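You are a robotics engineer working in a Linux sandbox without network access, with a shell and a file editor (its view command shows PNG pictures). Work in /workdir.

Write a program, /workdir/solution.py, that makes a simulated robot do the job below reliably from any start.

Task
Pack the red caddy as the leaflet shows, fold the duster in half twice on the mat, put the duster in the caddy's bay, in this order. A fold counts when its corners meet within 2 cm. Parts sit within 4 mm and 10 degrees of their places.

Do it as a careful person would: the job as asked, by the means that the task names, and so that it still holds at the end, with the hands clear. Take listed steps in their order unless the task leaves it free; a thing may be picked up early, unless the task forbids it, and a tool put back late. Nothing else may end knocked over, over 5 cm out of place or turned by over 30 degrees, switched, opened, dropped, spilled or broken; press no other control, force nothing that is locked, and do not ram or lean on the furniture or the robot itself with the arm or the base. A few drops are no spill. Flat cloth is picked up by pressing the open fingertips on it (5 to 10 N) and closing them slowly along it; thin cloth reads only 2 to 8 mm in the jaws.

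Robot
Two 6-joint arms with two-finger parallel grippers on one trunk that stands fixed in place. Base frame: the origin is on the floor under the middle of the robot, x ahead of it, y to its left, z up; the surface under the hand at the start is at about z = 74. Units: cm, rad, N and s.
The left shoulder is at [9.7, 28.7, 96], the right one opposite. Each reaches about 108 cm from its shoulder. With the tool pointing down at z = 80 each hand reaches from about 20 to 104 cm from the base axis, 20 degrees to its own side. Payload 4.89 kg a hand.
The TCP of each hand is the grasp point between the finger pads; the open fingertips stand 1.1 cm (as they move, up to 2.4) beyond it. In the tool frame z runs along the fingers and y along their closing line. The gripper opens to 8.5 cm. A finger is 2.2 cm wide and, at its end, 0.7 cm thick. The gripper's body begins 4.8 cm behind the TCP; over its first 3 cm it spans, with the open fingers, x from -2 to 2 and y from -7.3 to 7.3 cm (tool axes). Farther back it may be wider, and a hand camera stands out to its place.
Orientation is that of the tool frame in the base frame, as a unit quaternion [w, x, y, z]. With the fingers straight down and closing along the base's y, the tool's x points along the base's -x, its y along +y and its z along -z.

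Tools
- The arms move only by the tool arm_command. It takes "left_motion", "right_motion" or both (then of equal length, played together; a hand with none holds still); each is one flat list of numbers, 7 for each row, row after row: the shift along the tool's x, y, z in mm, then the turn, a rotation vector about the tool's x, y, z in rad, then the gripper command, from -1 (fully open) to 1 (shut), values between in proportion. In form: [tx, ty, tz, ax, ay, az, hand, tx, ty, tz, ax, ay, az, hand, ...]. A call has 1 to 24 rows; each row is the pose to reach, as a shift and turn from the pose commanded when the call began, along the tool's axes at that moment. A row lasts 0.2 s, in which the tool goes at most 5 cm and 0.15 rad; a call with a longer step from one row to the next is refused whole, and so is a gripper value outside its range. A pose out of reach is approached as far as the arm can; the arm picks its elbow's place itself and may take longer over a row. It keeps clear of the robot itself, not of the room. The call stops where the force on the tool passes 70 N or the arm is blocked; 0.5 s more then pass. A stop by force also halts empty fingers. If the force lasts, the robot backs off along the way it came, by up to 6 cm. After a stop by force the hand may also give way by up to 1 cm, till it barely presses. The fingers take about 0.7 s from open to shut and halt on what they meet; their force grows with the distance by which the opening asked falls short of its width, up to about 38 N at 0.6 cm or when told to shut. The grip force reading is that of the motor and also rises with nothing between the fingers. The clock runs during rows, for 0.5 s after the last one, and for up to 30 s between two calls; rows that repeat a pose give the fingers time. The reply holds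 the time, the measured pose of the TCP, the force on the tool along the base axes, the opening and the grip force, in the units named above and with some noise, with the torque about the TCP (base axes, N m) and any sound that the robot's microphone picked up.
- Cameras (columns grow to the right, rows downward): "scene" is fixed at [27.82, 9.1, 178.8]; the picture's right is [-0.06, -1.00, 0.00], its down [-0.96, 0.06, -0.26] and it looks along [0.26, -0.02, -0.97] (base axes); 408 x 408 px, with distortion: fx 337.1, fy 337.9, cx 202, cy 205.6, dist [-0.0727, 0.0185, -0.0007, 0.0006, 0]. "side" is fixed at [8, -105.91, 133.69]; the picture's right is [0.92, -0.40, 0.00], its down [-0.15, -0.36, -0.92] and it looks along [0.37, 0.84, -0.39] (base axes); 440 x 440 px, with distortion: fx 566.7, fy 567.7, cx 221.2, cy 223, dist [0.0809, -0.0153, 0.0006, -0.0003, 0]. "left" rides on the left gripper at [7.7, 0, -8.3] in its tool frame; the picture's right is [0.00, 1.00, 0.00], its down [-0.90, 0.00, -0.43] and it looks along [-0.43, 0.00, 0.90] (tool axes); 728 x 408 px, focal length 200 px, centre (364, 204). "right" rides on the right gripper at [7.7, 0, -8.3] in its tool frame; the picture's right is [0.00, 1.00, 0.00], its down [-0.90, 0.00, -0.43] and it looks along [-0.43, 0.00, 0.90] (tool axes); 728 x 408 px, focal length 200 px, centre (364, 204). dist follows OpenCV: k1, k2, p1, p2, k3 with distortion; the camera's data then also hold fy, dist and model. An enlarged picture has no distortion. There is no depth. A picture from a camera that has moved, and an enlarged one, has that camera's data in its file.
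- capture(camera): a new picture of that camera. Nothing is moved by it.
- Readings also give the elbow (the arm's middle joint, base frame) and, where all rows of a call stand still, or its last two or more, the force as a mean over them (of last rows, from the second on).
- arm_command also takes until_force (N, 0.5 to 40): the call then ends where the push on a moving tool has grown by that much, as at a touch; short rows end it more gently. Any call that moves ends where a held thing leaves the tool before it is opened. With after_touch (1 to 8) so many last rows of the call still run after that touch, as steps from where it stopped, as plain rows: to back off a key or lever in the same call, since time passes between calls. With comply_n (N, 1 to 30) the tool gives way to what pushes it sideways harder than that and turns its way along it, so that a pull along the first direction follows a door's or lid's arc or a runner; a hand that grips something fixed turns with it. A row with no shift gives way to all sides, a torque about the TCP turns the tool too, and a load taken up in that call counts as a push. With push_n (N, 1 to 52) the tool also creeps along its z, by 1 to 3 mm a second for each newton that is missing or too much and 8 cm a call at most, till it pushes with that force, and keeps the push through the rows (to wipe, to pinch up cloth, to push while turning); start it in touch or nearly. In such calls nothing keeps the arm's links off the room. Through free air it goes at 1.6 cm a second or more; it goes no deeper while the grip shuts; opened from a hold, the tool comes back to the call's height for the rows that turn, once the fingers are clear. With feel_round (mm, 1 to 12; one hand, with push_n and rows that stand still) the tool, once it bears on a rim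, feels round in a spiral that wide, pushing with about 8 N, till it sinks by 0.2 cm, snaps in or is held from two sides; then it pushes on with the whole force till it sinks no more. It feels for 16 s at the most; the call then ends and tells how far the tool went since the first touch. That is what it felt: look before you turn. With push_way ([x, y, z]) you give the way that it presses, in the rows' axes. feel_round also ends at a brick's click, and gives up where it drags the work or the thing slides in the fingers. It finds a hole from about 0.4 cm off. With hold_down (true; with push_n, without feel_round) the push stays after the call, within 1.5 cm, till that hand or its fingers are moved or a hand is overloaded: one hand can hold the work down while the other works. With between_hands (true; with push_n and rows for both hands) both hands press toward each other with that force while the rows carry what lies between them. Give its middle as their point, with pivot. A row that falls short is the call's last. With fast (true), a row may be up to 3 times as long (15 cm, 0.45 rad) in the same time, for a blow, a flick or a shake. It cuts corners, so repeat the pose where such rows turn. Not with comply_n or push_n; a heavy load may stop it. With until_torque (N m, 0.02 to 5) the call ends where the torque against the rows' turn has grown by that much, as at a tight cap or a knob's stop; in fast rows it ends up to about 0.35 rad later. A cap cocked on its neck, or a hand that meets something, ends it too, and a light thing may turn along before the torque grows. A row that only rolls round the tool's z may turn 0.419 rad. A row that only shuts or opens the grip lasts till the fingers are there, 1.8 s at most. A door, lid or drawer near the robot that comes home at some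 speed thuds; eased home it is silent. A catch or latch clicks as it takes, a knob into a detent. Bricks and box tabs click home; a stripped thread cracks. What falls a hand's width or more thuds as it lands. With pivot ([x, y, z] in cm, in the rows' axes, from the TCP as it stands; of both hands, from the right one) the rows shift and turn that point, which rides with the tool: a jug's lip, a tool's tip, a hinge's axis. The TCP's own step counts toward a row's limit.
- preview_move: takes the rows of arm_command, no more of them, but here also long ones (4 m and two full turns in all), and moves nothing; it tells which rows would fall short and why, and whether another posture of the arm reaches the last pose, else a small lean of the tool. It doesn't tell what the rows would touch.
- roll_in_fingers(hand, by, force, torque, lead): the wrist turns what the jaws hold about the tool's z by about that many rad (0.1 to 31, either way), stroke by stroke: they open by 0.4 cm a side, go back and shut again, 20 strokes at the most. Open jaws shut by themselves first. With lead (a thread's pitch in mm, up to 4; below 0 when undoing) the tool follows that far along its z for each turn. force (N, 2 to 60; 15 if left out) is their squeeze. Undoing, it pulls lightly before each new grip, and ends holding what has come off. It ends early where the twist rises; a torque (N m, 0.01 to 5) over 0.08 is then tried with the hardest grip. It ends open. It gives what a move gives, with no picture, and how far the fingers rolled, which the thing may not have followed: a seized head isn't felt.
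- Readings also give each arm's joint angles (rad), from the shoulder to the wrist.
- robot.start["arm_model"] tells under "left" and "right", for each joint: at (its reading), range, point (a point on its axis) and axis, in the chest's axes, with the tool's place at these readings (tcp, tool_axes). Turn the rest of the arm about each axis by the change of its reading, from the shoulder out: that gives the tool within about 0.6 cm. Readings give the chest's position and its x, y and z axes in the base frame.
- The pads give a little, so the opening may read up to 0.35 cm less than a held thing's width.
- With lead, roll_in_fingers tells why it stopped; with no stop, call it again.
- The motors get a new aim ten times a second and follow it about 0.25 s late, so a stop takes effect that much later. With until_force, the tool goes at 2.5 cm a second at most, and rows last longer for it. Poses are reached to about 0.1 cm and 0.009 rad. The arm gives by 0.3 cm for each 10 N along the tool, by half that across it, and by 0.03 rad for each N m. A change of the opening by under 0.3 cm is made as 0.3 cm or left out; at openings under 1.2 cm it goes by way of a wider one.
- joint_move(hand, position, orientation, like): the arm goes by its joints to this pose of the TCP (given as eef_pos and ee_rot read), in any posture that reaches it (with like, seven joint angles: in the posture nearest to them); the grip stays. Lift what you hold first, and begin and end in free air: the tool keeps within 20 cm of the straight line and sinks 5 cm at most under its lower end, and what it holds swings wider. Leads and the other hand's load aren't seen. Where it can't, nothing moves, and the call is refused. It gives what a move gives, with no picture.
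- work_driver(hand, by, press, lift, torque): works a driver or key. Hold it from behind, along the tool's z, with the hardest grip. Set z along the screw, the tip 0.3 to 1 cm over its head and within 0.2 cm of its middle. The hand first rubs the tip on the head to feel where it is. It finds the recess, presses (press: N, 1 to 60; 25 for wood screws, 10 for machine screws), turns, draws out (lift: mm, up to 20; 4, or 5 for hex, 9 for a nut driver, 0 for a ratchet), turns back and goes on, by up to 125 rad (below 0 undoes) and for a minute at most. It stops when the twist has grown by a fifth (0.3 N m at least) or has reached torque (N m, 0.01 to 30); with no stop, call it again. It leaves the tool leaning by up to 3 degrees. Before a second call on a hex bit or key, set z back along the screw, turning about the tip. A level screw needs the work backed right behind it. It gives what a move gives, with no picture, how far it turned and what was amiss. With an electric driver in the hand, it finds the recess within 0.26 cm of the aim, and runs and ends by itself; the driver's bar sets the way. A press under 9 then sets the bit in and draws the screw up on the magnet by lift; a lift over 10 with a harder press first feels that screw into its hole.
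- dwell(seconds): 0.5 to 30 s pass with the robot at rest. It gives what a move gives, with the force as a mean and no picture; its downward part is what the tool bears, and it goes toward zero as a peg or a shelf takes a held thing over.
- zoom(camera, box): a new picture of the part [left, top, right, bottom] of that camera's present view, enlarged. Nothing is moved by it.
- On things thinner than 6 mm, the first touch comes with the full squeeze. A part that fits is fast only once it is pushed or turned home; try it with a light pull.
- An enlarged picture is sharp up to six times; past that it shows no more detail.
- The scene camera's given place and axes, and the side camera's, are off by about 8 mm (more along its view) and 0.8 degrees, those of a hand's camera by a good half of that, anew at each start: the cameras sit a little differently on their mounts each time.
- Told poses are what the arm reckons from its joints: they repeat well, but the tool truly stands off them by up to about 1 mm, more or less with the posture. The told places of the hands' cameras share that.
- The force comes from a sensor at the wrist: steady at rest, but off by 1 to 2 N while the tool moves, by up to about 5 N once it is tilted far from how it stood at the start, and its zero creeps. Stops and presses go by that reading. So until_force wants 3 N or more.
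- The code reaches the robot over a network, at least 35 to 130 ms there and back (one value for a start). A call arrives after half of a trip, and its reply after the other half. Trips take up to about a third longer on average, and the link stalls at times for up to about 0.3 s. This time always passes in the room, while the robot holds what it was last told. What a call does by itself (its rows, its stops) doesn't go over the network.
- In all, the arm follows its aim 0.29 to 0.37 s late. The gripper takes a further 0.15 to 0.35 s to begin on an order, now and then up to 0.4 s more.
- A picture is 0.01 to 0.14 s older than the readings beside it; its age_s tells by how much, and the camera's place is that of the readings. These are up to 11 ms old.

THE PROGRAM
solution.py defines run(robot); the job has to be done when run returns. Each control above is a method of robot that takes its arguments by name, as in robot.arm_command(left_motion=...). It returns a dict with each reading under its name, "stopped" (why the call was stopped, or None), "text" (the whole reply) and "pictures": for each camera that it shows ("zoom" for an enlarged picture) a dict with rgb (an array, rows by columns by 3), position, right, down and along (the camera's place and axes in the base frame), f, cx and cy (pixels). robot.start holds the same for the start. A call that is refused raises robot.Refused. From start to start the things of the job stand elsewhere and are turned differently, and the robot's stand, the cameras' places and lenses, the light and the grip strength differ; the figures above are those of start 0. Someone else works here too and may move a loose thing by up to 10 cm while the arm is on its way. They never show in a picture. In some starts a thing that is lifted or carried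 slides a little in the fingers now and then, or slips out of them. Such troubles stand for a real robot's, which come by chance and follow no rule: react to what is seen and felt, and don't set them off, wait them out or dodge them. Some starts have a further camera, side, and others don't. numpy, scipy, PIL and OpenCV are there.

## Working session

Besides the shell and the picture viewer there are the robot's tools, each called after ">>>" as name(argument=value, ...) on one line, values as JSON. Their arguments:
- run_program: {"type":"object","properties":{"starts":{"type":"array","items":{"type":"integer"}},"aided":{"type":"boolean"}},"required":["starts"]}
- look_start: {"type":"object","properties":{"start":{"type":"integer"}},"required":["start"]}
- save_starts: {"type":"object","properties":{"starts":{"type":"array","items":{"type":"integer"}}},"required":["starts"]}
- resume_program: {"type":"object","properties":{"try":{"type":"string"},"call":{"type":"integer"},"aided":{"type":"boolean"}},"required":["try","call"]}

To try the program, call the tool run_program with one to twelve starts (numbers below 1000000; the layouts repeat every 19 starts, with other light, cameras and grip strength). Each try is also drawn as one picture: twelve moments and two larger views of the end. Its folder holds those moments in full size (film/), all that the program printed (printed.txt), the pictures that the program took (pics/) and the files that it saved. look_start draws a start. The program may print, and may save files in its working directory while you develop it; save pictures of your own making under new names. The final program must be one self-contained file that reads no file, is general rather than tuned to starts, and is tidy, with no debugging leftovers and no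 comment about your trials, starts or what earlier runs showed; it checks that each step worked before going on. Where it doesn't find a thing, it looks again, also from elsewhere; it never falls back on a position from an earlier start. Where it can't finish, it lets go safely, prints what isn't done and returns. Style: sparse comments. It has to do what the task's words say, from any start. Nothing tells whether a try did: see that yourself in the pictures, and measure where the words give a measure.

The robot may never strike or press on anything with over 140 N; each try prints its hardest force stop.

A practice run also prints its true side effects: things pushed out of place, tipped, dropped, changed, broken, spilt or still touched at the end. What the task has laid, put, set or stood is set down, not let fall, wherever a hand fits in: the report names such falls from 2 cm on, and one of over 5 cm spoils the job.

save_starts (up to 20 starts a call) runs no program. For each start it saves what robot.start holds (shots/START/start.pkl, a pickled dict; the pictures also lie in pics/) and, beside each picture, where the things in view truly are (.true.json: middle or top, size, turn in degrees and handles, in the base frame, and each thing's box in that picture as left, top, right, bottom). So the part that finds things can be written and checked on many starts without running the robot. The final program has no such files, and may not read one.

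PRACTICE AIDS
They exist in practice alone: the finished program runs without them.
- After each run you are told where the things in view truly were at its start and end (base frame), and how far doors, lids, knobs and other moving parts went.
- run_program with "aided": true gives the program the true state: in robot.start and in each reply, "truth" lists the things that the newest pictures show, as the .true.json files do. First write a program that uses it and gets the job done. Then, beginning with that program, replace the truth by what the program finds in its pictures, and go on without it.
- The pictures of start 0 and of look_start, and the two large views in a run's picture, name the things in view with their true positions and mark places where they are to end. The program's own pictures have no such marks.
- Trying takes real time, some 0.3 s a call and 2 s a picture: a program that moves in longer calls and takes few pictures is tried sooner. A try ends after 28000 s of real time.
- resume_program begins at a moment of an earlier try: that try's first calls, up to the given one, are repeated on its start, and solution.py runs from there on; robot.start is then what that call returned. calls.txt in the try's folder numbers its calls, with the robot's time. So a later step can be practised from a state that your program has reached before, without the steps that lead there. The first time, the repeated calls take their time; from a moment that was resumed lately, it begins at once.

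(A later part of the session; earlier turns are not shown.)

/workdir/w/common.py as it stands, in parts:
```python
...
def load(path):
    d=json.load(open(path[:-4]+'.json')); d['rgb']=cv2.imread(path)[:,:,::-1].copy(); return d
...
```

```bash
cd /workdir && cat src/e14.py src/e15.py | cut -c1-220 | head -50; diff <(sed -n '/^def /,$p' runs/056_start13/solution.py | tail -32) /dev/null | tail -22 | cut -c1-220; python3 - <<'E'
import cv2,pickle,numpy as np,glob
ims=[]
for d in ('044_start7','054_start13','056_start13','057_start13'):
    R=pickle.load(open('runs/'+d+'/rec.pkl','rb'))
    ims+=[cv2.resize(cv2.imdecode(r['pic']['png'],1)[...,::-1],(260,260),interpolation=cv2.INTER_AREA) for r in R if r['tag'] in('end','hang')][-2:]
cv2.imwrite('w/a.png',np.hstack(ims))
E
```

```text
def corner_trial(job,d,ix,ang,width,inner,side,tiltc,press,lean=0.0,shift=1.0):
    """closing direction = on turned by ang toward the hem; inner finger `inner` inside B's tip, `side` inward across"""
    hands=d.hands; R=d.arms[1]; way,on=d.first_way,d.second_way
    c=job.corners(); tip=c[ix['Ba'],:2]; out=np.cos(ang)*on-np.sin(ang)*way; across=np.cos(ang)*way+np.sin(ang)*on
    p=tip-out*(inner-width/2)+side*across
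    aim=hands.aim(R,p,bearing(out),width,-across,lean=lean)
    piv=aim['pos']+aim['rot'][:,2]*tip_length(width)
    aim['rot']=turn(np.cross(UP,at(out,0))*tiltc)@aim['rot']; aim['pos']=piv-aim['rot'][:,2]*tip_length(width)+UP*width/2*tiltc
    hands.touch({R:aim},4); p0=R.pos-press*UP
    ws=np.linspace(width,0,8)[1:]
    R.follow(dict(pos=p0),*[dict(pos=p0-R.rot[:,2]*(tip_length(w)-tip_length(width))-at(out,0)*shift*(width-w)/2-UP*tiltc*(width-w)/2,width=w) for w in ws],dict(count=3))
    f=R.read('contact_force')[2]
    job.keep('touched',job.hand_camera.close_up(block(hands.tip(R),(4,4),74.5,78)))
    R.follow(dict(pos=R.pos+4*UP-at(on,0)*1.0,step=1.3),dict(count=2)); c=job.corners(); t=hands.tip(R)
    log(f'ang {ang} w {width} in {inner} side {side} tilt {tiltc} press {press} lean {lean} F {f:.0f} open {R.opening}',*[n+str(np.array([(c[ix[n]]-t)[:2]@out,(c[ix[n]]-t)[:2]@across,(c[ix[n]]-t)[2]]).round(1)) for n in 
    R.follow(dict(pos=R.pos-3.3*UP+at(on,0)*1.8,step=1.0),dict(width=3.0,count=2),dict(count=2),dict(pos=R.pos-3.3*UP+at(on,0)*7,step=1.0),dict(pos=R.pos+at(on,0)*7))
    job.show('   put')
    c=job.corners()[:,:2]; k=unit(on-way)
    hands.slide({R:(c[ix['Ta']]-1.8*k,np.clip(c[ix['Ba']]-c[ix['Ta']]-0.3*on,-4,4))}); job.show('   restored')
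def run(robot):
    job=from_truth(robot); job.hand_camera.fix=np.array(FIX); job.duster=d=Duster(job); way,on=d.first_way,d.second_way
    d.hands.park()
    ix={n:i for i,n in NAMES.items()}; job.frame=(d.site[:2],-on,-way,NAMES); job.show('start')
    tidy2(job,d,ix,rounds=1); d.hands.park([d.arms[0]])
    for v in VAR: corner_trial(job,d,ix,*v)

def lowview(job,d,arm,point,inward,lean=0.6,back=1.0,half=4.0,tag='touched'):
    rot=tool_down(bearing(inward),lean); tip=at(point-back*inward,77.0); pos=tip-rot[:,2]*tip_length(8.5)
    log('low',arm.name,round(arm.roll(pos,rot),2),round(arm.slack(pos,rot),1))
    arm.follow(dict(pos=at(arm.pos,max(arm.pos[2],86))),dict(pos=arm.within_reach(pos+8*UP,rot),rot=rot,width=8.5),dict(pos=pos),dict(count=2))
    job.keep(tag,d.cameras[arm].close_up(block(point,(half,half),74.5,77))); arm.move(arm.pos+9*UP)
def run(robot):
    job=from_truth(robot); job.hand_camera.fix=np.array(FIX); job.duster=d=Duster(job); way,on=d.first_way,d.second_way; L,R=d.arms; hands=d.hands
    d.hands.park()
    job.scene.fix=calibrate_on_mat([job.scene.close_up(place(job.mat,block((0,0),(22,24),74,76))).picture],job.mat)
    ix={n:i for i,n in NAMES.items()}; job.frame=(d.site[:2],-on,-way,NAMES); job.show('start')
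    o=d.look(); q=o.quadrangle(bearing(way))
    def both():
        lowview(job,d,R,q[0]-2*way,-on); hands.park([R]); lowview(job,d,L,q[3]-2*way,on); hands.park([L])
    both(); tidy2(job,d,ix,rounds=1); hands.park(); both()
    o=d.look(); m,w,on2=o.frame(bearing(way))
    for s in (-11,-5.5,0,5.5,11):
        hands.touch({L:hands.aim(L,o.leaves(m+s*on2,w)-1.8*w,bearing(on2),2.4,w)},3); L.follow(dict(pos=L.pos-0.5*UP),dict(count=5))
    L.move(L.pos+3*UP); job.show('ironed'); hands.park(); both()
<     side=-way*(6.9*(1-unlean/0.7))
<     end=d.site[:2]+(drop/2-1)*onward+side; start=end-(drop+run)*onward
<     R.follow(leg(tip+2*way,6,0,1.5,rot),leg(tip+6*way,top,0,1.5),leg(start,top,0,2.5),dict(count=2))
<     if shake: R.follow(*[leg(start+s*onward,top,0,14) for s in (shake,shake,-shake,-shake,shake,shake,0,0,0,0,0)],fast=True)
<     job.show(f'   hang tilt {tilt(R.rot):.2f} tip {((hands.tip(R)[:2]-d.site[:2])@np.array([-onward,-way]).T).round(1)}')
<     job.keep('hang',Camera(job.rig,'side').close_up(block(start,(10,10),74,96)))
<     R.follow(leg(start,drop+1.5,0,1.5),leg((start+end)/2,drop/2+1.2,tiltend*0.45,1.5),leg(end,1.6,tiltend,1.5))
<     job.show(f'   laid {R.opening}')
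<     hands.release([R],2.4)
< def run(robot):
<     job=from_truth(robot); job.hand_camera.fix=np.array(FIX); d=Duster(job); way,on=d.first_way,d.second_way
<     d.hands.park()
<     job.scene.fix=calibrate_on_mat([job.scene.close_up(place(job.mat,block((0,0),(22,24),74,76))).picture],job.mat)
<     ix={n:i for i,n in NAMES.items()}; job.frame=(d.site[:2],-on,-way,NAMES); job.show('start')
<     o=d.look()
<     if STAGGER is not None: tidy(job,d,o,ix,NAMES,STAGGER); o=d.look(); job.show(f'TIDY {o.area:.0f}')
<     fold2h(job,d,o,**P); o=d.look(); job.show(f'FOLD2 {o.area:.0f}')
<     job.keep('end',job.scene.close_up(block(o.centre,(14,14),74,75)))
<     c=job.corners().mean(0)[:2]; k=o.nearest(c+2*unit(c-o.centre))
<     job.keep('end',d.peek({d.arms[1]:Spot(o.point(k),bearing(o.centre-c))})[0])
< NAMES={0:'Tb',1:'Bb',2:'Ba',3:'Ta'}; FIX=[-0.009,0.002,0.002,-0.125,-0.041,-0.364]
< STAGGER=0.1; P=dict(push=1.8)
```

View /workdir/w/a.png

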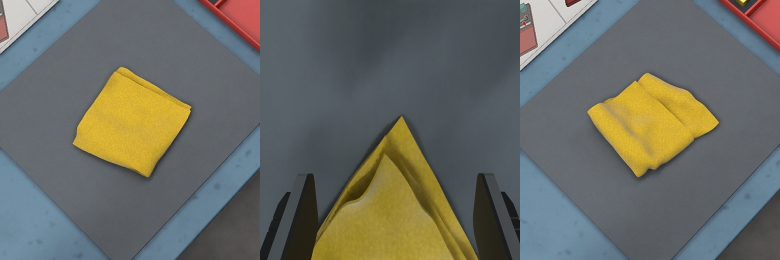

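```bash
cd /workdir; wc -l src/*.py w/*.py; cat src/motion.py
```

```text
   246 src/cloth.py
   331 src/cloth_old.py
    58 src/dbg.py
    16 src/e1.py
    37 src/e10.py
    47 src/e11.py
    26 src/e12.py
    35 src/e13.py
    26 src/e14.py
    19 src/e15.py
    21 src/e16.py
    49 src/e17.py
    63 src/e18.py
    25 src/e19.py
    25 src/e2.py
    23 src/e20.py
    22 src/e21.py
    56 src/e22.py
    40 src/e23.py
    32 src/e24.py
    72 src/e25.py
    21 src/e3.py
    14 src/e4.py
    19 src/e5.py
    25 src/e6.py
    15 src/e7.py
    62 src/e8.py
    51 src/e9.py
   106 src/edges.py
    29 src/exp1.py
    27 src/exp10.py
    29 src/exp11.py
    48 src/exp12.py
    17 src/exp13.py
    83 src/exp14.py
    51 src/exp2.py
    24 src/exp3.py
    38 src/exp4.py
    42 src/exp5.py
    27 src/exp6.py
    30 src/exp7.py
    61 src/exp8.py
    53 src/exp9.py
   100 src/explib.py
    32 src/explib2.py
    33 src/explib3.py
    20 src/explib4.py
    38 src/explib5.py
   181 src/fold.py
    68 src/job.py
    84 src/mat.py
   220 src/motion.py
    98 src/outline.py
   381 src/pack.py
    14 src/pack0.py
   171 src/things.py
   153 src/things_old.py
   117 src/view.py
    30 w/ba.py
     5 w/common.py
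     4 w/e.py
    14 w/ed.py
     6 w/edit.py
    21 w/flat.py
   208 w/fold_ridge.py
    11 w/last.py
     2 w/lib.py
    12 w/mix.py
    16 w/mont.py
     2 w/p.py
     9 w/rec.py
    29 w/rounds.py
    14 w/sheet.py
    18 w/t.py
    14 w/t1.py
    22 w/t10.py
    23 w/t11.py
    15 w/t12.py
    11 w/t13.py
    21 w/t14.py
    26 w/t15.py
    11 w/t16.py
    20 w/t17.py
    24 w/t18.py
    20 w/t19.py
    10 w/t2.py
    21 w/t20.py
    15 w/t3.py
     8 w/t30.py
     7 w/t4.py
    41 w/t5.py
    20 w/t6.py
    11 w/t7.py
    21 w/t8.py
    10 w/t9.py
    12 w/tile.py
    21 w/trouble.py
  4656 total
from functools import cached_property, lru_cache
from itertools import product

import numpy as np
import cv2
from scipy.ndimage import gaussian_filter1d, maximum_filter1d
from scipy.optimize import least_squares
from scipy.spatial.transform import Rotation
from scipy.stats import theilslopes

UP = np.array([0.0, 0.0, 1.0])
FULL_OPEN = 8.5
ARM_LENGTH, WRIST_OFFSET, WRIST_LINK, WRIST_TO_TCP = 81.7, 13.4, 10.0, 24.2


def log(*words):  #DBG
    with open('log.txt', 'a') as file:  #DBG
        print(*words, file=file)  #DBG
  #DBG
  #DBG
class Failed(Exception):
    pass


def unit(v):
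    v = np.asarray(v, float)
    return v / max(np.linalg.norm(v), 1e-9)


def norm(v):
    return float(np.linalg.norm(v))


def at(xy, z):
    return np.array([xy[0], xy[1], z], float)


def heading(angle):
    return np.array([np.cos(angle), np.sin(angle), 0.0])


def bearing(v):
    return float(np.arctan2(v[1], v[0]))


def wrap(angle, period=2 * np.pi):
    return (angle + period / 2) % period - period / 2


def turn(rotvec):
    return Rotation.from_rotvec(rotvec).as_matrix()


def rotvec(matrix):
    return Rotation.from_matrix(matrix).as_rotvec()


def tool_down(yaw, lean=0.0):
    """Tool axes with the fingers down; lean > 0 swings them away from the camera's side."""
    return turn(UP * yaw) @ turn([0, -lean, 0]) @ np.diag([-1.0, 1.0, -1.0])


def tip_length(opening):
    """How far the fingertips stand beyond the TCP."""
    return np.sqrt(5.715 ** 2 - (opening / 2 - 0.5) ** 2) - 3.28


class Arm:
    def __init__(self, rig, name):
        self.rig, self.name = rig, name
        self.width = FULL_OPEN
        self.side = 1 if name == 'left' else -1
        joints = np.array(rig.reply['arm_model'][name]['point'], float)
        self.shoulder = joints[0] + rig.reply['chest position']
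        self.sync()

    def read(self, key):
        return np.array(self.rig.reply[f'{self.name}_{key}'], float)

    def measured(self):
        w, x, y, z = self.read('ee_rot')
        return self.read('eef_pos'), Rotation.from_quat([x, y, z, w]).as_matrix()

    def sync(self):
        self.pos, self.rot = self.measured()

    @property
    def opening(self):
        return float(self.read('opening'))

    def radial(self, pos):
        """Bearing of the arm's plane when the wrist is over pos."""
        out = (pos - self.shoulder)[:2]
        return bearing(out) + self.side * np.arcsin(min(1, WRIST_OFFSET / norm(out)))

    def slack(self, pos, rot):
        """Reach to spare at this tool pose."""
        wrist = pos - WRIST_TO_TCP * rot[:, 2]
        across = heading(self.radial(wrist) + np.pi / 2)
        span = wrist - WRIST_LINK * unit(np.cross(rot[:, 2], across)) - self.shoulder
        return ARM_LENGTH - norm(span - across * (span @ across))

    def within_reach(self, pos, rot, spare=2.0):
        pos = np.array(pos, float)
        for _ in range(80):
            if self.slack(pos, rot) >= spare:
                break
            pos -= at(unit((pos - self.shoulder)[:2]), 0)
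        return pos

    def roll(self, pos, rot):
        """Turn of the wrist's last joint from its middle."""
        wrist = pos - WRIST_TO_TCP * rot[:, 2]
        link = unit(np.cross(rot[:, 2], heading(self.radial(wrist) + np.pi / 2)))
        return float(np.arctan2(link @ rot[:, 1], -link @ rot[:, 0]))

    def leaning(self, tip, rot, spare=2.0, most=1.2):
        """The pose that holds the shut fingertips at `tip`, leaned outward as far as the reach asks."""
        axis = heading(self.radial(tip) - np.pi / 2)
        for lean in np.arange(0, most, 0.04):
            leaned = turn(axis * lean) @ rot
            pos = tip - leaned[:, 2] * tip_length(0)
            if self.slack(pos, leaned) >= spare:
                break
        return dict(pos=pos, rot=leaned)

    def hull(self, pos, rot):
        """Balls (x, y, z, radius) that cover the hand, its camera, the wrist and the forearm."""
        x, y, z = rot.T
        wrist = pos - WRIST_TO_TCP * z
        across = heading(self.radial(wrist) + np.pi / 2)
        knee = wrist - WRIST_LINK * unit(np.cross(z, across))
        cuff = knee + self.side * WRIST_OFFSET * across
        span = cuff - self.shoulder
        rise = np.sqrt(max(41 ** 2 - span @ span / 4, 0))
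        elbow = self.shoulder + span * 0.52 + rise * unit(np.cross(span, across))
        rods = [(pos + 1.5 * z, pos - 4 * z, 2.0), (pos - 7 * z - 3.5 * y, pos - 7 * z + 3.5 * y, 2.7),
                (pos - 9 * z, wrist - 2 * z, 4.4), (pos + 7.7 * x - 9.5 * z, pos + 4 * x - 13 * z, 2.7),
                (wrist, knee, 4.5), (knee, cuff, 5.5), (cuff, elbow, 5.5)]
        return np.array([[*(a + (b - a) * t), radius] for a, b, radius in rods
                         for t in np.linspace(0, 1, int(norm(b - a) / radius) + 2)])

    def rows(self, poses):
        out = []
        for pos, rot, width in poses:
            out += [*(10 * self.rot.T @ (pos - self.pos)), *rotvec(self.rot.T @ rot),
                    np.clip(1 - 2 * width / FULL_OPEN, -1, 1)]
        return [round(float(v), 5) for v in out]

    def line(self, pos=None, rot=None, width=None, step=4.5, count=None, start=None):
        p0, r0, w0 = start or (self.pos, self.rot, self.width)
        p1 = p0 if pos is None else np.asarray(pos, float)
        r1 = r0 if rot is None else rot
        w1 = w0 if width is None else width
        roll = 0.0
        if norm(rotvec(r0.T @ r1)) > 1.5:
            roll = self.roll(p1, r1) - self.roll(p0, r0)
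        swing = rotvec(r0.T @ r1 @ turn(-UP * roll))
        count = max(count or 1, int(np.ceil(max(norm(p1 - p0) / step, (norm(swing) + abs(roll)) / 0.145))))
        return [(p0 + (p1 - p0) * t, r0 @ turn(swing * t) @ turn(UP * roll * t), w0 + (w1 - w0) * t)
                for t in np.arange(1, count + 1) / count]

    def play(self, poses, **options):
        return self.rig.play({self: poses}, **options)

    def path(self, *legs):
        poses = []
        for leg in legs:
            poses += self.line(**leg, start=poses[-1] if poses else None)
        return poses

    def follow(self, *legs, **options):
        return self.play(self.path(*legs), **options)

    def move(self, pos=None, rot=None, width=None, step=4.5, count=None, hold=0, **options):
        poses = self.line(pos, rot, width, step, count)
        return self.play(poses + poses[-1:] * hold, **options)


class Rig:
    def __init__(self, robot):
        self.robot = robot
        self.reply = robot.start
        self.left, self.right = Arm(self, 'left'), Arm(self, 'right')

    def clearance(self, left, right):
        a, b = self.left.hull(*left[:2]), self.right.hull(*right[:2])
        return float((np.linalg.norm(a[:, None, :3] - b[:, :3], axis=2) - a[:, None, 3] - b[:, 3]).min())

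    def in_step(self, legs):
        """Poses for several arms that pass each of their legs at the same time."""
        plans = {arm: [] for arm in legs}
        for stage in zip(*legs.values()):
            starts = [poses[-1] if poses else None for poses in plans.values()]
            count = max(len(arm.line(**leg, start=start)) for arm, leg, start in zip(legs, stage, starts))
            for arm, leg, start in zip(legs, stage, starts):
                plans[arm] += arm.line(**{**leg, 'count': count}, start=start)
        return plans

    def together(self, legs, **options):
        return self.play(self.in_step(legs), **options)

    def play(self, plans, **options):
        length = max(map(len, plans.values()))
        plans = {arm: poses + poses[-1:] * (length - len(poses)) for arm, poses in plans.items()}
        for first in range(0, length, 24):
            chunk = {arm: poses[first:first + 24] for arm, poses in plans.items()}
            motions = {f'{arm.name}_motion': arm.rows(poses) for arm, poses in chunk.items()}
            self.reply = self.robot.arm_command(**motions, **options)
            stopped = self.reply['stopped']
            for arm, poses in chunk.items():
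                arm.pos, arm.rot, arm.width = poses[-1]
                if norm(arm.read('eef_pos') - arm.pos) > 0.8 and norm(arm.read('contact_force')) < 10:
                    stopped = stopped or 'short of its aim'
            if stopped or 'push_n' in options:
                for arm in chunk:
                    arm.sync()
            if stopped:
                return stopped
        return None
```

```bash
cd /workdir; cat src/outline.py src/cloth.py
```

```text
DUSTER_SIDE, CLOTH_LEVEL = 27.6, TABLE + MAT_TOP


def yellow(rgb):
    hsv = cv2.cvtColor(cv2.GaussianBlur(rgb, (0, 0), 0.8), cv2.COLOR_RGB2HSV)
    return ((hsv[..., 0] > 16) & (hsv[..., 0] < 38) & (hsv[..., 1] > 70)).astype(np.uint8)


def flat(angle):
    return heading(angle)[:2]


def leftward(way):
    return np.array([-way[1], way[0]])


class Spot:
    """A point on the duster's edge, with the bearing from it into the cloth."""

    def __init__(self, point, inward):
        self.point, self.inward = np.array(point, float), float(inward)


class Outline:
    """The duster's silhouette, counter-clockwise in even steps."""
    STEP = 0.25

    def __init__(self, points):
        area = cv2.contourArea(points.astype(np.float32), oriented=True)
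        points = gaussian_filter1d(points if area > 0 else points[::-1], 1.0, axis=0, mode='wrap')
        closed = np.vstack([points, points[:1]])
        run = np.r_[0, np.linalg.norm(np.diff(closed, axis=0), axis=1).cumsum()]
        steps = np.arange(0, run[-1], self.STEP)
        self.points = np.stack([np.interp(steps, run, closed[:, i]) for i in (0, 1)], 1)
        moments = cv2.moments(self.points.astype(np.float32))
        self.area, self.centre = abs(area), np.array([moments['m10'], moments['m01']]) / moments['m00']

    def point(self, k, onward=0.0):
        return self.points[(k + np.round(np.divide(onward, self.STEP)).astype(int)) % len(self.points)]

    def nearest(self, point):
        return int(np.linalg.norm(self.points - point, axis=1).argmin())

    def corner(self, k, span=4.0):
        """Inner angle and inward bisector at point k."""
        ahead, behind = self.point(k, span) - self.point(k, 0.5), self.point(k, -span) - self.point(k, -0.5)
        first = np.arctan2(ahead[..., 1], ahead[..., 0])
        angle = (np.arctan2(behind[..., 1], behind[..., 0]) - first) % (2 * np.pi)
        return angle, first + angle / 2

    def spot(self, k, span=3.0):
        return Spot(self.point(k), self.corner(k, span)[1])

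    def tips(self, bluntest=2.6):
        index = np.arange(len(self.points))
        bulge = np.linalg.norm(self.points - (self.point(index, 2.0) + self.point(index, -2.0)) / 2, axis=1)
        bulge[self.corner(index, 2.0)[0] > np.pi] = 0
        peaks = index[(bulge == maximum_filter1d(bulge, 21, mode='wrap')) & (bulge > 0)]
        return [k for k in peaks if self.corner(k)[0] < bluntest]

    def straight(self, k, way, tolerance=0.8):
        """How far the outline runs straight on from point k."""
        for length in np.arange(3, 45, 0.5):
            run = self.point(k, way * np.arange(1, length, 0.5)) - self.point(k, way * 1.0)
            if np.abs(run @ leftward(unit(run[-1]))).max() > tolerance:
                break
        return length - 1

    def ends(self):
        """The two points that lie farthest apart."""
        first = self.nearest(self.points[np.linalg.norm(self.points - self.centre, axis=1).argmax()])
        second = int(np.linalg.norm(self.points - self.points[first], axis=1).argmax())
        return int(np.linalg.norm(self.points - self.points[second], axis=1).argmax()), second

    def quadrangle(self, yaw):
        """Corners of the quadrangle that fits the straight parts, seen along yaw: far left, near left, near right, far right."""
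        centre, _, angle = cv2.minAreaRect(self.points.astype(np.float32))
        pose = np.array([*centre, yaw + wrap(np.radians(angle) - yaw, np.pi / 2)])
        points = local(pose, self.points)
        half, lines = np.abs(points).max(0), []
        for axis, sign in ((0, 1), (1, 1), (0, -1), (1, -1)):
            on = points[(sign * points[:, axis] > 0.3 * half[axis]) & (np.abs(points[:, 1 - axis]) < 0.7 * half[1 - axis])]
            slope, offset = theilslopes(on[:, axis], on[:, 1 - axis], method='joint')[:2] if len(on) > 4 else (0, sign * half[axis])
            lines.append([*np.roll([1, -slope], axis), offset])
        pairs = np.stack([lines, np.roll(lines, -1, 0)], 1)
        return place(pose, np.linalg.solve(pairs[..., :2], pairs[..., 2:])[..., 0])

    def frame(self, yaw):
        """Middle of that quadrangle and its directions ahead and to the left."""
        q = self.quadrangle(yaw)
        return q.mean(0), unit(q[0] + q[3] - q[1] - q[2]), unit(q[0] + q[1] - q[2] - q[3])

    def leaves(self, origin, way):
        """Where a ray from inside leaves the silhouette."""
        offset = self.points - origin
        return self.points[(np.abs(offset @ leftward(way)) + 100 * (offset @ way < 0)).argmin()]


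# Ways to pinch a tip: turn of the closing line from the tip's bisector, opening, and how far inside.
ALONG, ACROSS, WIDE, BROAD = (0.0, 3.2, 1.1), (np.pi / 2, 3.4, 1.1), (0.0, 5.5, 2.2), (np.pi / 2, 5.5, 2.8)
AT_TIP, AT_HEAP = (ALONG, ACROSS, WIDE, BROAD), (WIDE, BROAD, (0.0, 6.0, 4.2), (np.pi / 2, 6.0, 4.2))
EMPTY = 0.125


class ClothHands:
    """Pinching, sliding and laying cloth."""

    def __init__(self, job):
        self.job, self.rig = job, job.rig
        self.arms = self.rig.left, self.rig.right
        nearer = np.clip(local(job.mat, (55, job.mat[1])), (-1.8, -3.3), (1.8, 3.3))
        self.site = np.r_[place(job.mat, nearer), job.mat[2]]

    def park(self, arms=None):
        legs = {}
        for arm in arms or self.arms:
            spot = np.array([min(self.site[0] - 8, 58), self.site[1] + arm.side * 40, 99])
            level = tool_down(arm.radial(spot) - np.clip(arm.roll(arm.pos, arm.rot), -1.6, 1.6))
            high = arm.within_reach(at(arm.pos, max(arm.pos[2], 90)), arm.rot)
            legs[arm] = [dict(pos=high), dict(pos=high + (spot - high) * [0.2, 0.6, 0.6]), dict(pos=spot, rot=level)]
        self.rig.together({arm: leg for arm, leg in legs.items() if norm(leg[-1]['pos'] - arm.pos) > 1} or legs)

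    def level(self, point):
        if outside(local(self.job.caddy, point), CADDY_SIZE) < 0:
            return TABLE + BAY_FLOOR
        return CLOTH_LEVEL if outside(local(self.job.mat, point), MAT_SIZE) < 1 else TABLE

    @staticmethod
    def tip(arm):
        return arm.pos + arm.rot[:, 2] * tip_length(0)

    @staticmethod
    def holding(arms):
        return all(arm.opening > EMPTY for arm in arms)

    def aim(self, arm, point, closing, width, away=None, swing=0.0, lean=0.0):
        """Pose that sets both open fingertips round the point; camera and wrist go toward `away` if the wrist allows."""
        def cost(rot):
            roll = arm.roll(at(point, 77), rot)
            toward = 0 if away is None else rot[:2, 0] @ unit(away)
            return 10 * max(0, abs(roll) - 2.7, abs(roll - swing) - 2.6) + 0.2 * abs(roll) - toward

        upright = min((tool_down(closing + side * np.pi / 2) for side in (1, -1)), key=cost)
        axis = upright[:, 1] * (np.sign(np.cross(UP, at(away, 0)) @ upright[:, 1]) if lean else 1)
        for more in sorted(np.arange(-0.6, 0.61, 0.05), key=abs):
            rot = turn(axis * (lean + more)) @ upright
            pos = at(point, self.level(point) + 1.1 * abs(rot[2, 0])) - rot[:, 2] * tip_length(width)
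            if min(arm.slack(pos + height * UP, rot) for height in (0, 3)) > 0.7:
                return dict(pos=pos, rot=rot, width=width)
        return None

    def hover(self, aims, high):
        self.rig.together({arm: [dict(pos=at(arm.pos, max(arm.pos[2], aim['pos'][2] + 3))),
                                 {**aim, 'pos': arm.within_reach(aim['pos'] + high * UP, aim['rot'], 0.7)}] for arm, aim in aims.items()})

    def touch(self, aims, high=8.0):
        self.hover(aims, high)
        self.rig.together({arm: [dict(pos=aim['pos'] + 1.5 * UP, step=3)] for arm, aim in aims.items()})
        for arm, aim in aims.items():
            arm.move(aim['pos'] - 0.7 * UP, step=0.3, until_force=3)

    def gather(self, arms, press=0.3, count=6, shift=(0, 0)):
        """Presses the open fingertips down and shuts them along the cloth."""
        legs = {}
        for arm in arms:
            pressed = arm.pos - press * UP
            shut = pressed - arm.rot[:, 2] * (tip_length(0) - tip_length(arm.width)) + at(shift, 0)
            legs[arm] = [dict(pos=pressed), dict(pos=shut, width=0, count=count)]
        self.rig.together(legs)

    def release(self, arms, width=3.0):
        self.rig.together({arm: [dict(width=width), dict(pos=arm.pos - 4 * arm.rot[:, 2], step=1.5),
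                                 dict(pos=arm.within_reach(arm.pos - 4 * arm.rot[:, 2] + 4 * UP, arm.rot))] for arm in arms})

    def pinch(self, arm, spot, ways, away=None, swing=0.0):
        for angle, width, inset in ways:
            point = spot.point + inset * flat(spot.inward)
            aim = self.aim(arm, point, spot.inward + angle, width, away, swing)
            if aim is None:
                continue
            self.touch({arm: aim}, 3.5 if norm(self.tip(arm)[:2] - point) < 4 else 9)
            self.gather([arm], count=2)
            arm.move(arm.pos + 2.5 * UP, step=1.3)
            log(f'   pinch {arm.name} {angle:.1f} {width} {inset} w {arm.opening} {self.job.rel(arm)}')  #DBG
            if self.holding([arm]):
                return True
        return False

    def pinch_two(self, spots):
        """Pinches two spots, one with each hand; gives the hands' axes at the pinch, or None."""
        def cost(arms):
            apart = sum(arm.side * spot.point for arm, spot in zip(arms, spots))
            facing = bearing(apart) - np.pi / 2
            poses = {arm: (at(spot.point, 77), tool_down(facing - arm.side * np.pi / 2)) for arm, spot in zip(arms, spots)}
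            return (abs(wrap(facing - self.site[2] / 2)) + 0.2 * max(0, 4 - self.rig.clearance(*(poses[arm] for arm in self.arms)))
                    + 0.2 * sum(max(0, 1 - arm.slack(*pose)) for arm, pose in poses.items()))

        first, second = min((self.arms, self.arms[::-1]), key=cost)
        apart = first.side * (spots[0].point - spots[1].point)
        swing = wrap(self.site[2] - bearing(apart) + np.pi / 2)
        if not self.pinch(first, spots[0], AT_TIP, first.side * apart, swing):
            return None
        upright, lean = {first: first.rot}, np.clip((26 - norm(apart)) / 20, 0, 0.75)
        if lean > 0.05:
            first.move(**first.leaning(self.tip(first), turn(np.cross(UP, at(first.side * unit(apart), 0)) * lean) @ first.rot))
        if not self.pinch(second, spots[1], AT_TIP, second.side * apart, swing):
            first.move(first.pos - 1.8 * UP, step=1)
            return self.release([first])
        upright[second] = second.rot
        return {arm: turn(UP * (bearing(rot[:, 1]) - np.pi / 2)) @ tool_down(0) for arm, rot in upright.items()}

    def lay_by_two(self, spots, centre):
        """Hangs the cloth taut between both hands, shakes it out and draws it onto the mat; gives the place of the held edge."""
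        upright = self.pinch_two(spots)
        if not upright:
            return None
        left, right = (self.tip(arm)[:2] for arm in self.arms)
        middle, gap, facing = (left + right) / 2, max(norm(left - right), 21), bearing(left - right) - np.pi / 2
        way = -1 if (centre - middle) @ flat(facing) > 0 else 1
        swing, top = wrap(self.site[2] - facing), DUSTER_SIDE + 2

        def stage(xy, height, gap, share=1.0, **pace):
            side = heading(facing + swing * share + np.pi / 2) * gap / 2
            return {arm: dict(**arm.leaning(at(xy, CLOTH_LEVEL + height) + arm.side * side, turn(UP * swing * share) @ upright[arm]), **pace)
                    for arm in self.arms}

        def go(stages, **options):
            return self.rig.together({arm: [s[arm] for s in stages] for arm in self.arms}, **options)

        def along(distance):
            return place(self.site, [way * distance, np.interp(distance, (-12, 4), (3, 0))])

        lifted, start = middle + 0.7 * (centre - middle), along(-16)
        stages = [stage(lifted, share * top, gap, 0, step=3) for share in (0.7, 1)]
        stages += [stage(lifted + (start - lifted) * t, top, gap, t) for t in np.linspace(0, 1, 2 + int(abs(swing) / 0.3))[1:]]
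        go(stages + stages[-1:] * 2)
        go([stage(start, top, 33.5, step=0.4)], until_force=3)
        gap = norm(self.tip(self.arms[0]) - self.tip(self.arms[1])) - 0.8
        log(f'   taut {gap:.1f} way {way} {[a.opening for a in self.arms]}')  #DBG
        diagonal = gap > 29
        go([stage(start, top, gap)])
        if self.holding(self.arms):
            go([stage(along(s - 16), top + 2, gap, step=14) for s in (-3, -3, 7, 7, -3, -3, 7, 7, 0, 0, 0, 0, 0)], fast=True)
        if not self.holding(self.arms):
            log('   LOST')  #DBG
            empty, other = sorted(self.arms, key=lambda arm: arm.opening)
            self.park([empty])
            return self.draw_out(other, self.tip(other)) if self.holding([other]) else None
        landing = ((-12, 17, 3), (4, 5, 3), (9, 2.5, 2), (8.5, 0.7, 1)) if diagonal else ((-13, top - 4, 2.5), (7, 7, 3), (12.5, 2.5, 2), (12, 0.7, 1))
        go([stage(along(distance), height, gap, step=step) for distance, height, step in landing])
        self.release(self.arms)
        return along(landing[-1][0])

    def arm_for(self, point):
        return max(self.arms, key=lambda arm: min(2, arm.slack(at(point, 78), tool_down(0))) + 0.02 * arm.side * (local(self.site, point)[1] + 10))

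    def lay_by_one(self, spot, ways, centre):
        arm = self.arm_for(spot.point)
        return self.draw_out(arm, centre) if self.pinch(arm, spot, ways) else None

    def draw_out(self, arm, centre):
        """Hangs the cloth from one hand and draws it out across the mat; gives the place of the held end."""
        start, end = place(self.site, [10 * arm.side, 22]), place(self.site, [-9 * arm.side, -13])
        way, rot = unit(end - start), tool_down(bearing(arm.rot[:, 1]) - np.pi / 2)
        swing = np.clip(arm.roll(at(start, 110), rot), -2.2, 2.2) - arm.roll(at(start, 110), rot)
        arm.follow(dict(**arm.leaning(at(centre, 100), rot), step=3), *(
            dict(**arm.leaning(at(xy, CLOTH_LEVEL + height), turn(-UP * swing) @ rot), step=step, count=count) for xy, height, step, count in
            ((start, 39, 4, 1), (start, 39, 4, 3), (start + 7 * way, 32, 2.5, 1), (end - 8 * way, 7, 3, 1), (end + way, 3, 2, 1), (end, 0.8, 1, 1))))
        self.release([arm])
        return end

    def lay_doubled(self, way, swing=0.0, drop=11.3, run=5.0):
        """Lifts the ridge that both hands hold until its two halves hang, and draws them out flat behind it."""
        tips, rots = {arm: self.tip(arm)[:2] for arm in self.arms}, {arm: arm.rot for arm in self.arms}
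        middle, over = sum(tips.values()) / 2, np.cross(UP, at(way, 0))

        def go(*stages):
            legs = {arm: [] for arm in self.arms}
            for (xy, height, share, tilt, step), arm in product(stages, self.arms):
                spin = turn(UP * swing * share)
                tip = at(xy, CLOTH_LEVEL + height) + spin @ at(tips[arm] - middle, 0)
                legs[arm].append(dict(**arm.leaning(tip, turn(over * tilt) @ spin @ rots[arm], 1.0), step=step))
            self.rig.together(legs)

        end = self.site[:2] + (drop / 2 - 1) * way
        start = end - (drop + run) * way
        go((middle, drop + 5, 0, 0, 1.5), *((middle + (start - middle) * t, drop + 5, t, 0, 2.5) for t in (0.5, 1, 1, 1)))
        self.job.show('   hang')  #DBG
        go((start, drop + 1.5, 1, 0, 1.5), ((start + end) / 2, drop / 2 + 1.2, 1, 0.3, 1.5), (end, 1.6, 1, 0.7, 1.5))
        held = self.holding(self.arms)
        self.job.show(f'   laid {[a.opening for a in self.arms]}')  #DBG
        self.release(self.arms, 2.4)
        return held

    def plough(self, edges, out, leftward_way, width, dip=0.1):
        """Takes an edge with all its layers: one finger stands on it, the other pushes it up from outside."""
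        aims = {}
        for arm, edge in edges.items():
            aim = self.aim(arm, edge - (width / 2 - 1) * out, bearing(out), width, arm.side * leftward_way, lean=0.6 if arm.side > 0 else 0.0)
            if aim is None:
                return False
            middle, rot = aim['pos'] + aim['rot'][:, 2] * tip_length(width), turn(np.cross(UP, at(out, 0)) * dip) @ aim['rot']
            aims[arm] = dict(pos=middle - rot[:, 2] * tip_length(width) + UP * width / 2 * dip, rot=rot, width=width)
        self.touch(aims, 6)
        self.rig.together({arm: [dict(pos=arm.pos - 0.4 * UP - arm.rot[:, 2] * (tip_length(gap) - tip_length(width)) - at(out, dip) * (width - gap) / 2, width=gap)
                                 for gap in (*np.linspace(width, 0, 8), 0, 0, 0)] for arm in aims})
        self.job.show(f'   ploughed {[a.opening for a in self.arms]}')  #DBG
        if not self.holding(self.arms):
            self.release(self.arms)
        return self.holding(self.arms) and all(arm.width == 0 for arm in self.arms)

    def turn_over(self, way, span, tilt, low):
        """Carries the edge that both hands hold over the cloth and lays it down span farther on."""
        starts, over = {arm: (self.tip(arm)[:2], arm.rot) for arm in self.arms}, np.cross(UP, at(way, 0))

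        def go(*stages):
            self.rig.together({arm: [dict(**arm.leaning(at(xy + run * way, CLOTH_LEVEL + height), turn(over * share * tilt) @ rot, 1.0), step=step)
                                     for run, height, share, step in stages] for arm, (xy, rot) in starts.items()})

        go((3, 4, 0, 1.2))
        self.job.show(f'   up {[a.opening for a in self.arms]}')  #DBG
        self.job.keep('up', self.job.hand_camera.whole(), ix=self.job.ix, tip=self.tip(self.arms[1]), way=way)  #DBG
        go((span / 2, 0.47 * span, 0, 1.5), (span - 3, 4, 0.8, 1.5), (span, low, 1, 1.0))
        self.job.show(f'   laid {[a.opening for a in self.arms]} tilt {[round(float(np.cross(UP, -a.rot[:, 2]) @ over), 2) for a in self.arms]}')  #DBG
        held = self.holding(self.arms)
        self.release(self.arms, 2.4)
        return held

    def slide(self, strokes, width=0.0):
        """Presses fingertips on the top layer and slides it; strokes holds a point and a shift for each arm."""
        aims = {}
        for arm, (point, shift) in strokes.items():
            farther = max((point, point + shift), key=lambda p: norm(p - arm.shoulder[:2]))
            options = (self.aim(arm, farther, bearing(arm.rot[:, 1]) + angle, width, arm.rot[:2, 0]) for angle in (0, 0.6, -0.6, 1.2, -1.2))
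            aim = next(filter(None, options), None)
            if aim:
                aims[arm] = {**aim, 'pos': aim['pos'] + at(point - farther, 0)}
        if aims:
            self.touch(aims, 4)
            pressed = {arm: arm.pos - 0.12 * UP for arm in aims}
            self.rig.together({arm: [dict(pos=pos), dict(pos=pos + at(strokes[arm][1], 0), step=0.5), dict(count=3),
                                     dict(pos=pos + at(strokes[arm][1], 3.5), step=1.2)] for arm, pos in pressed.items()})
```

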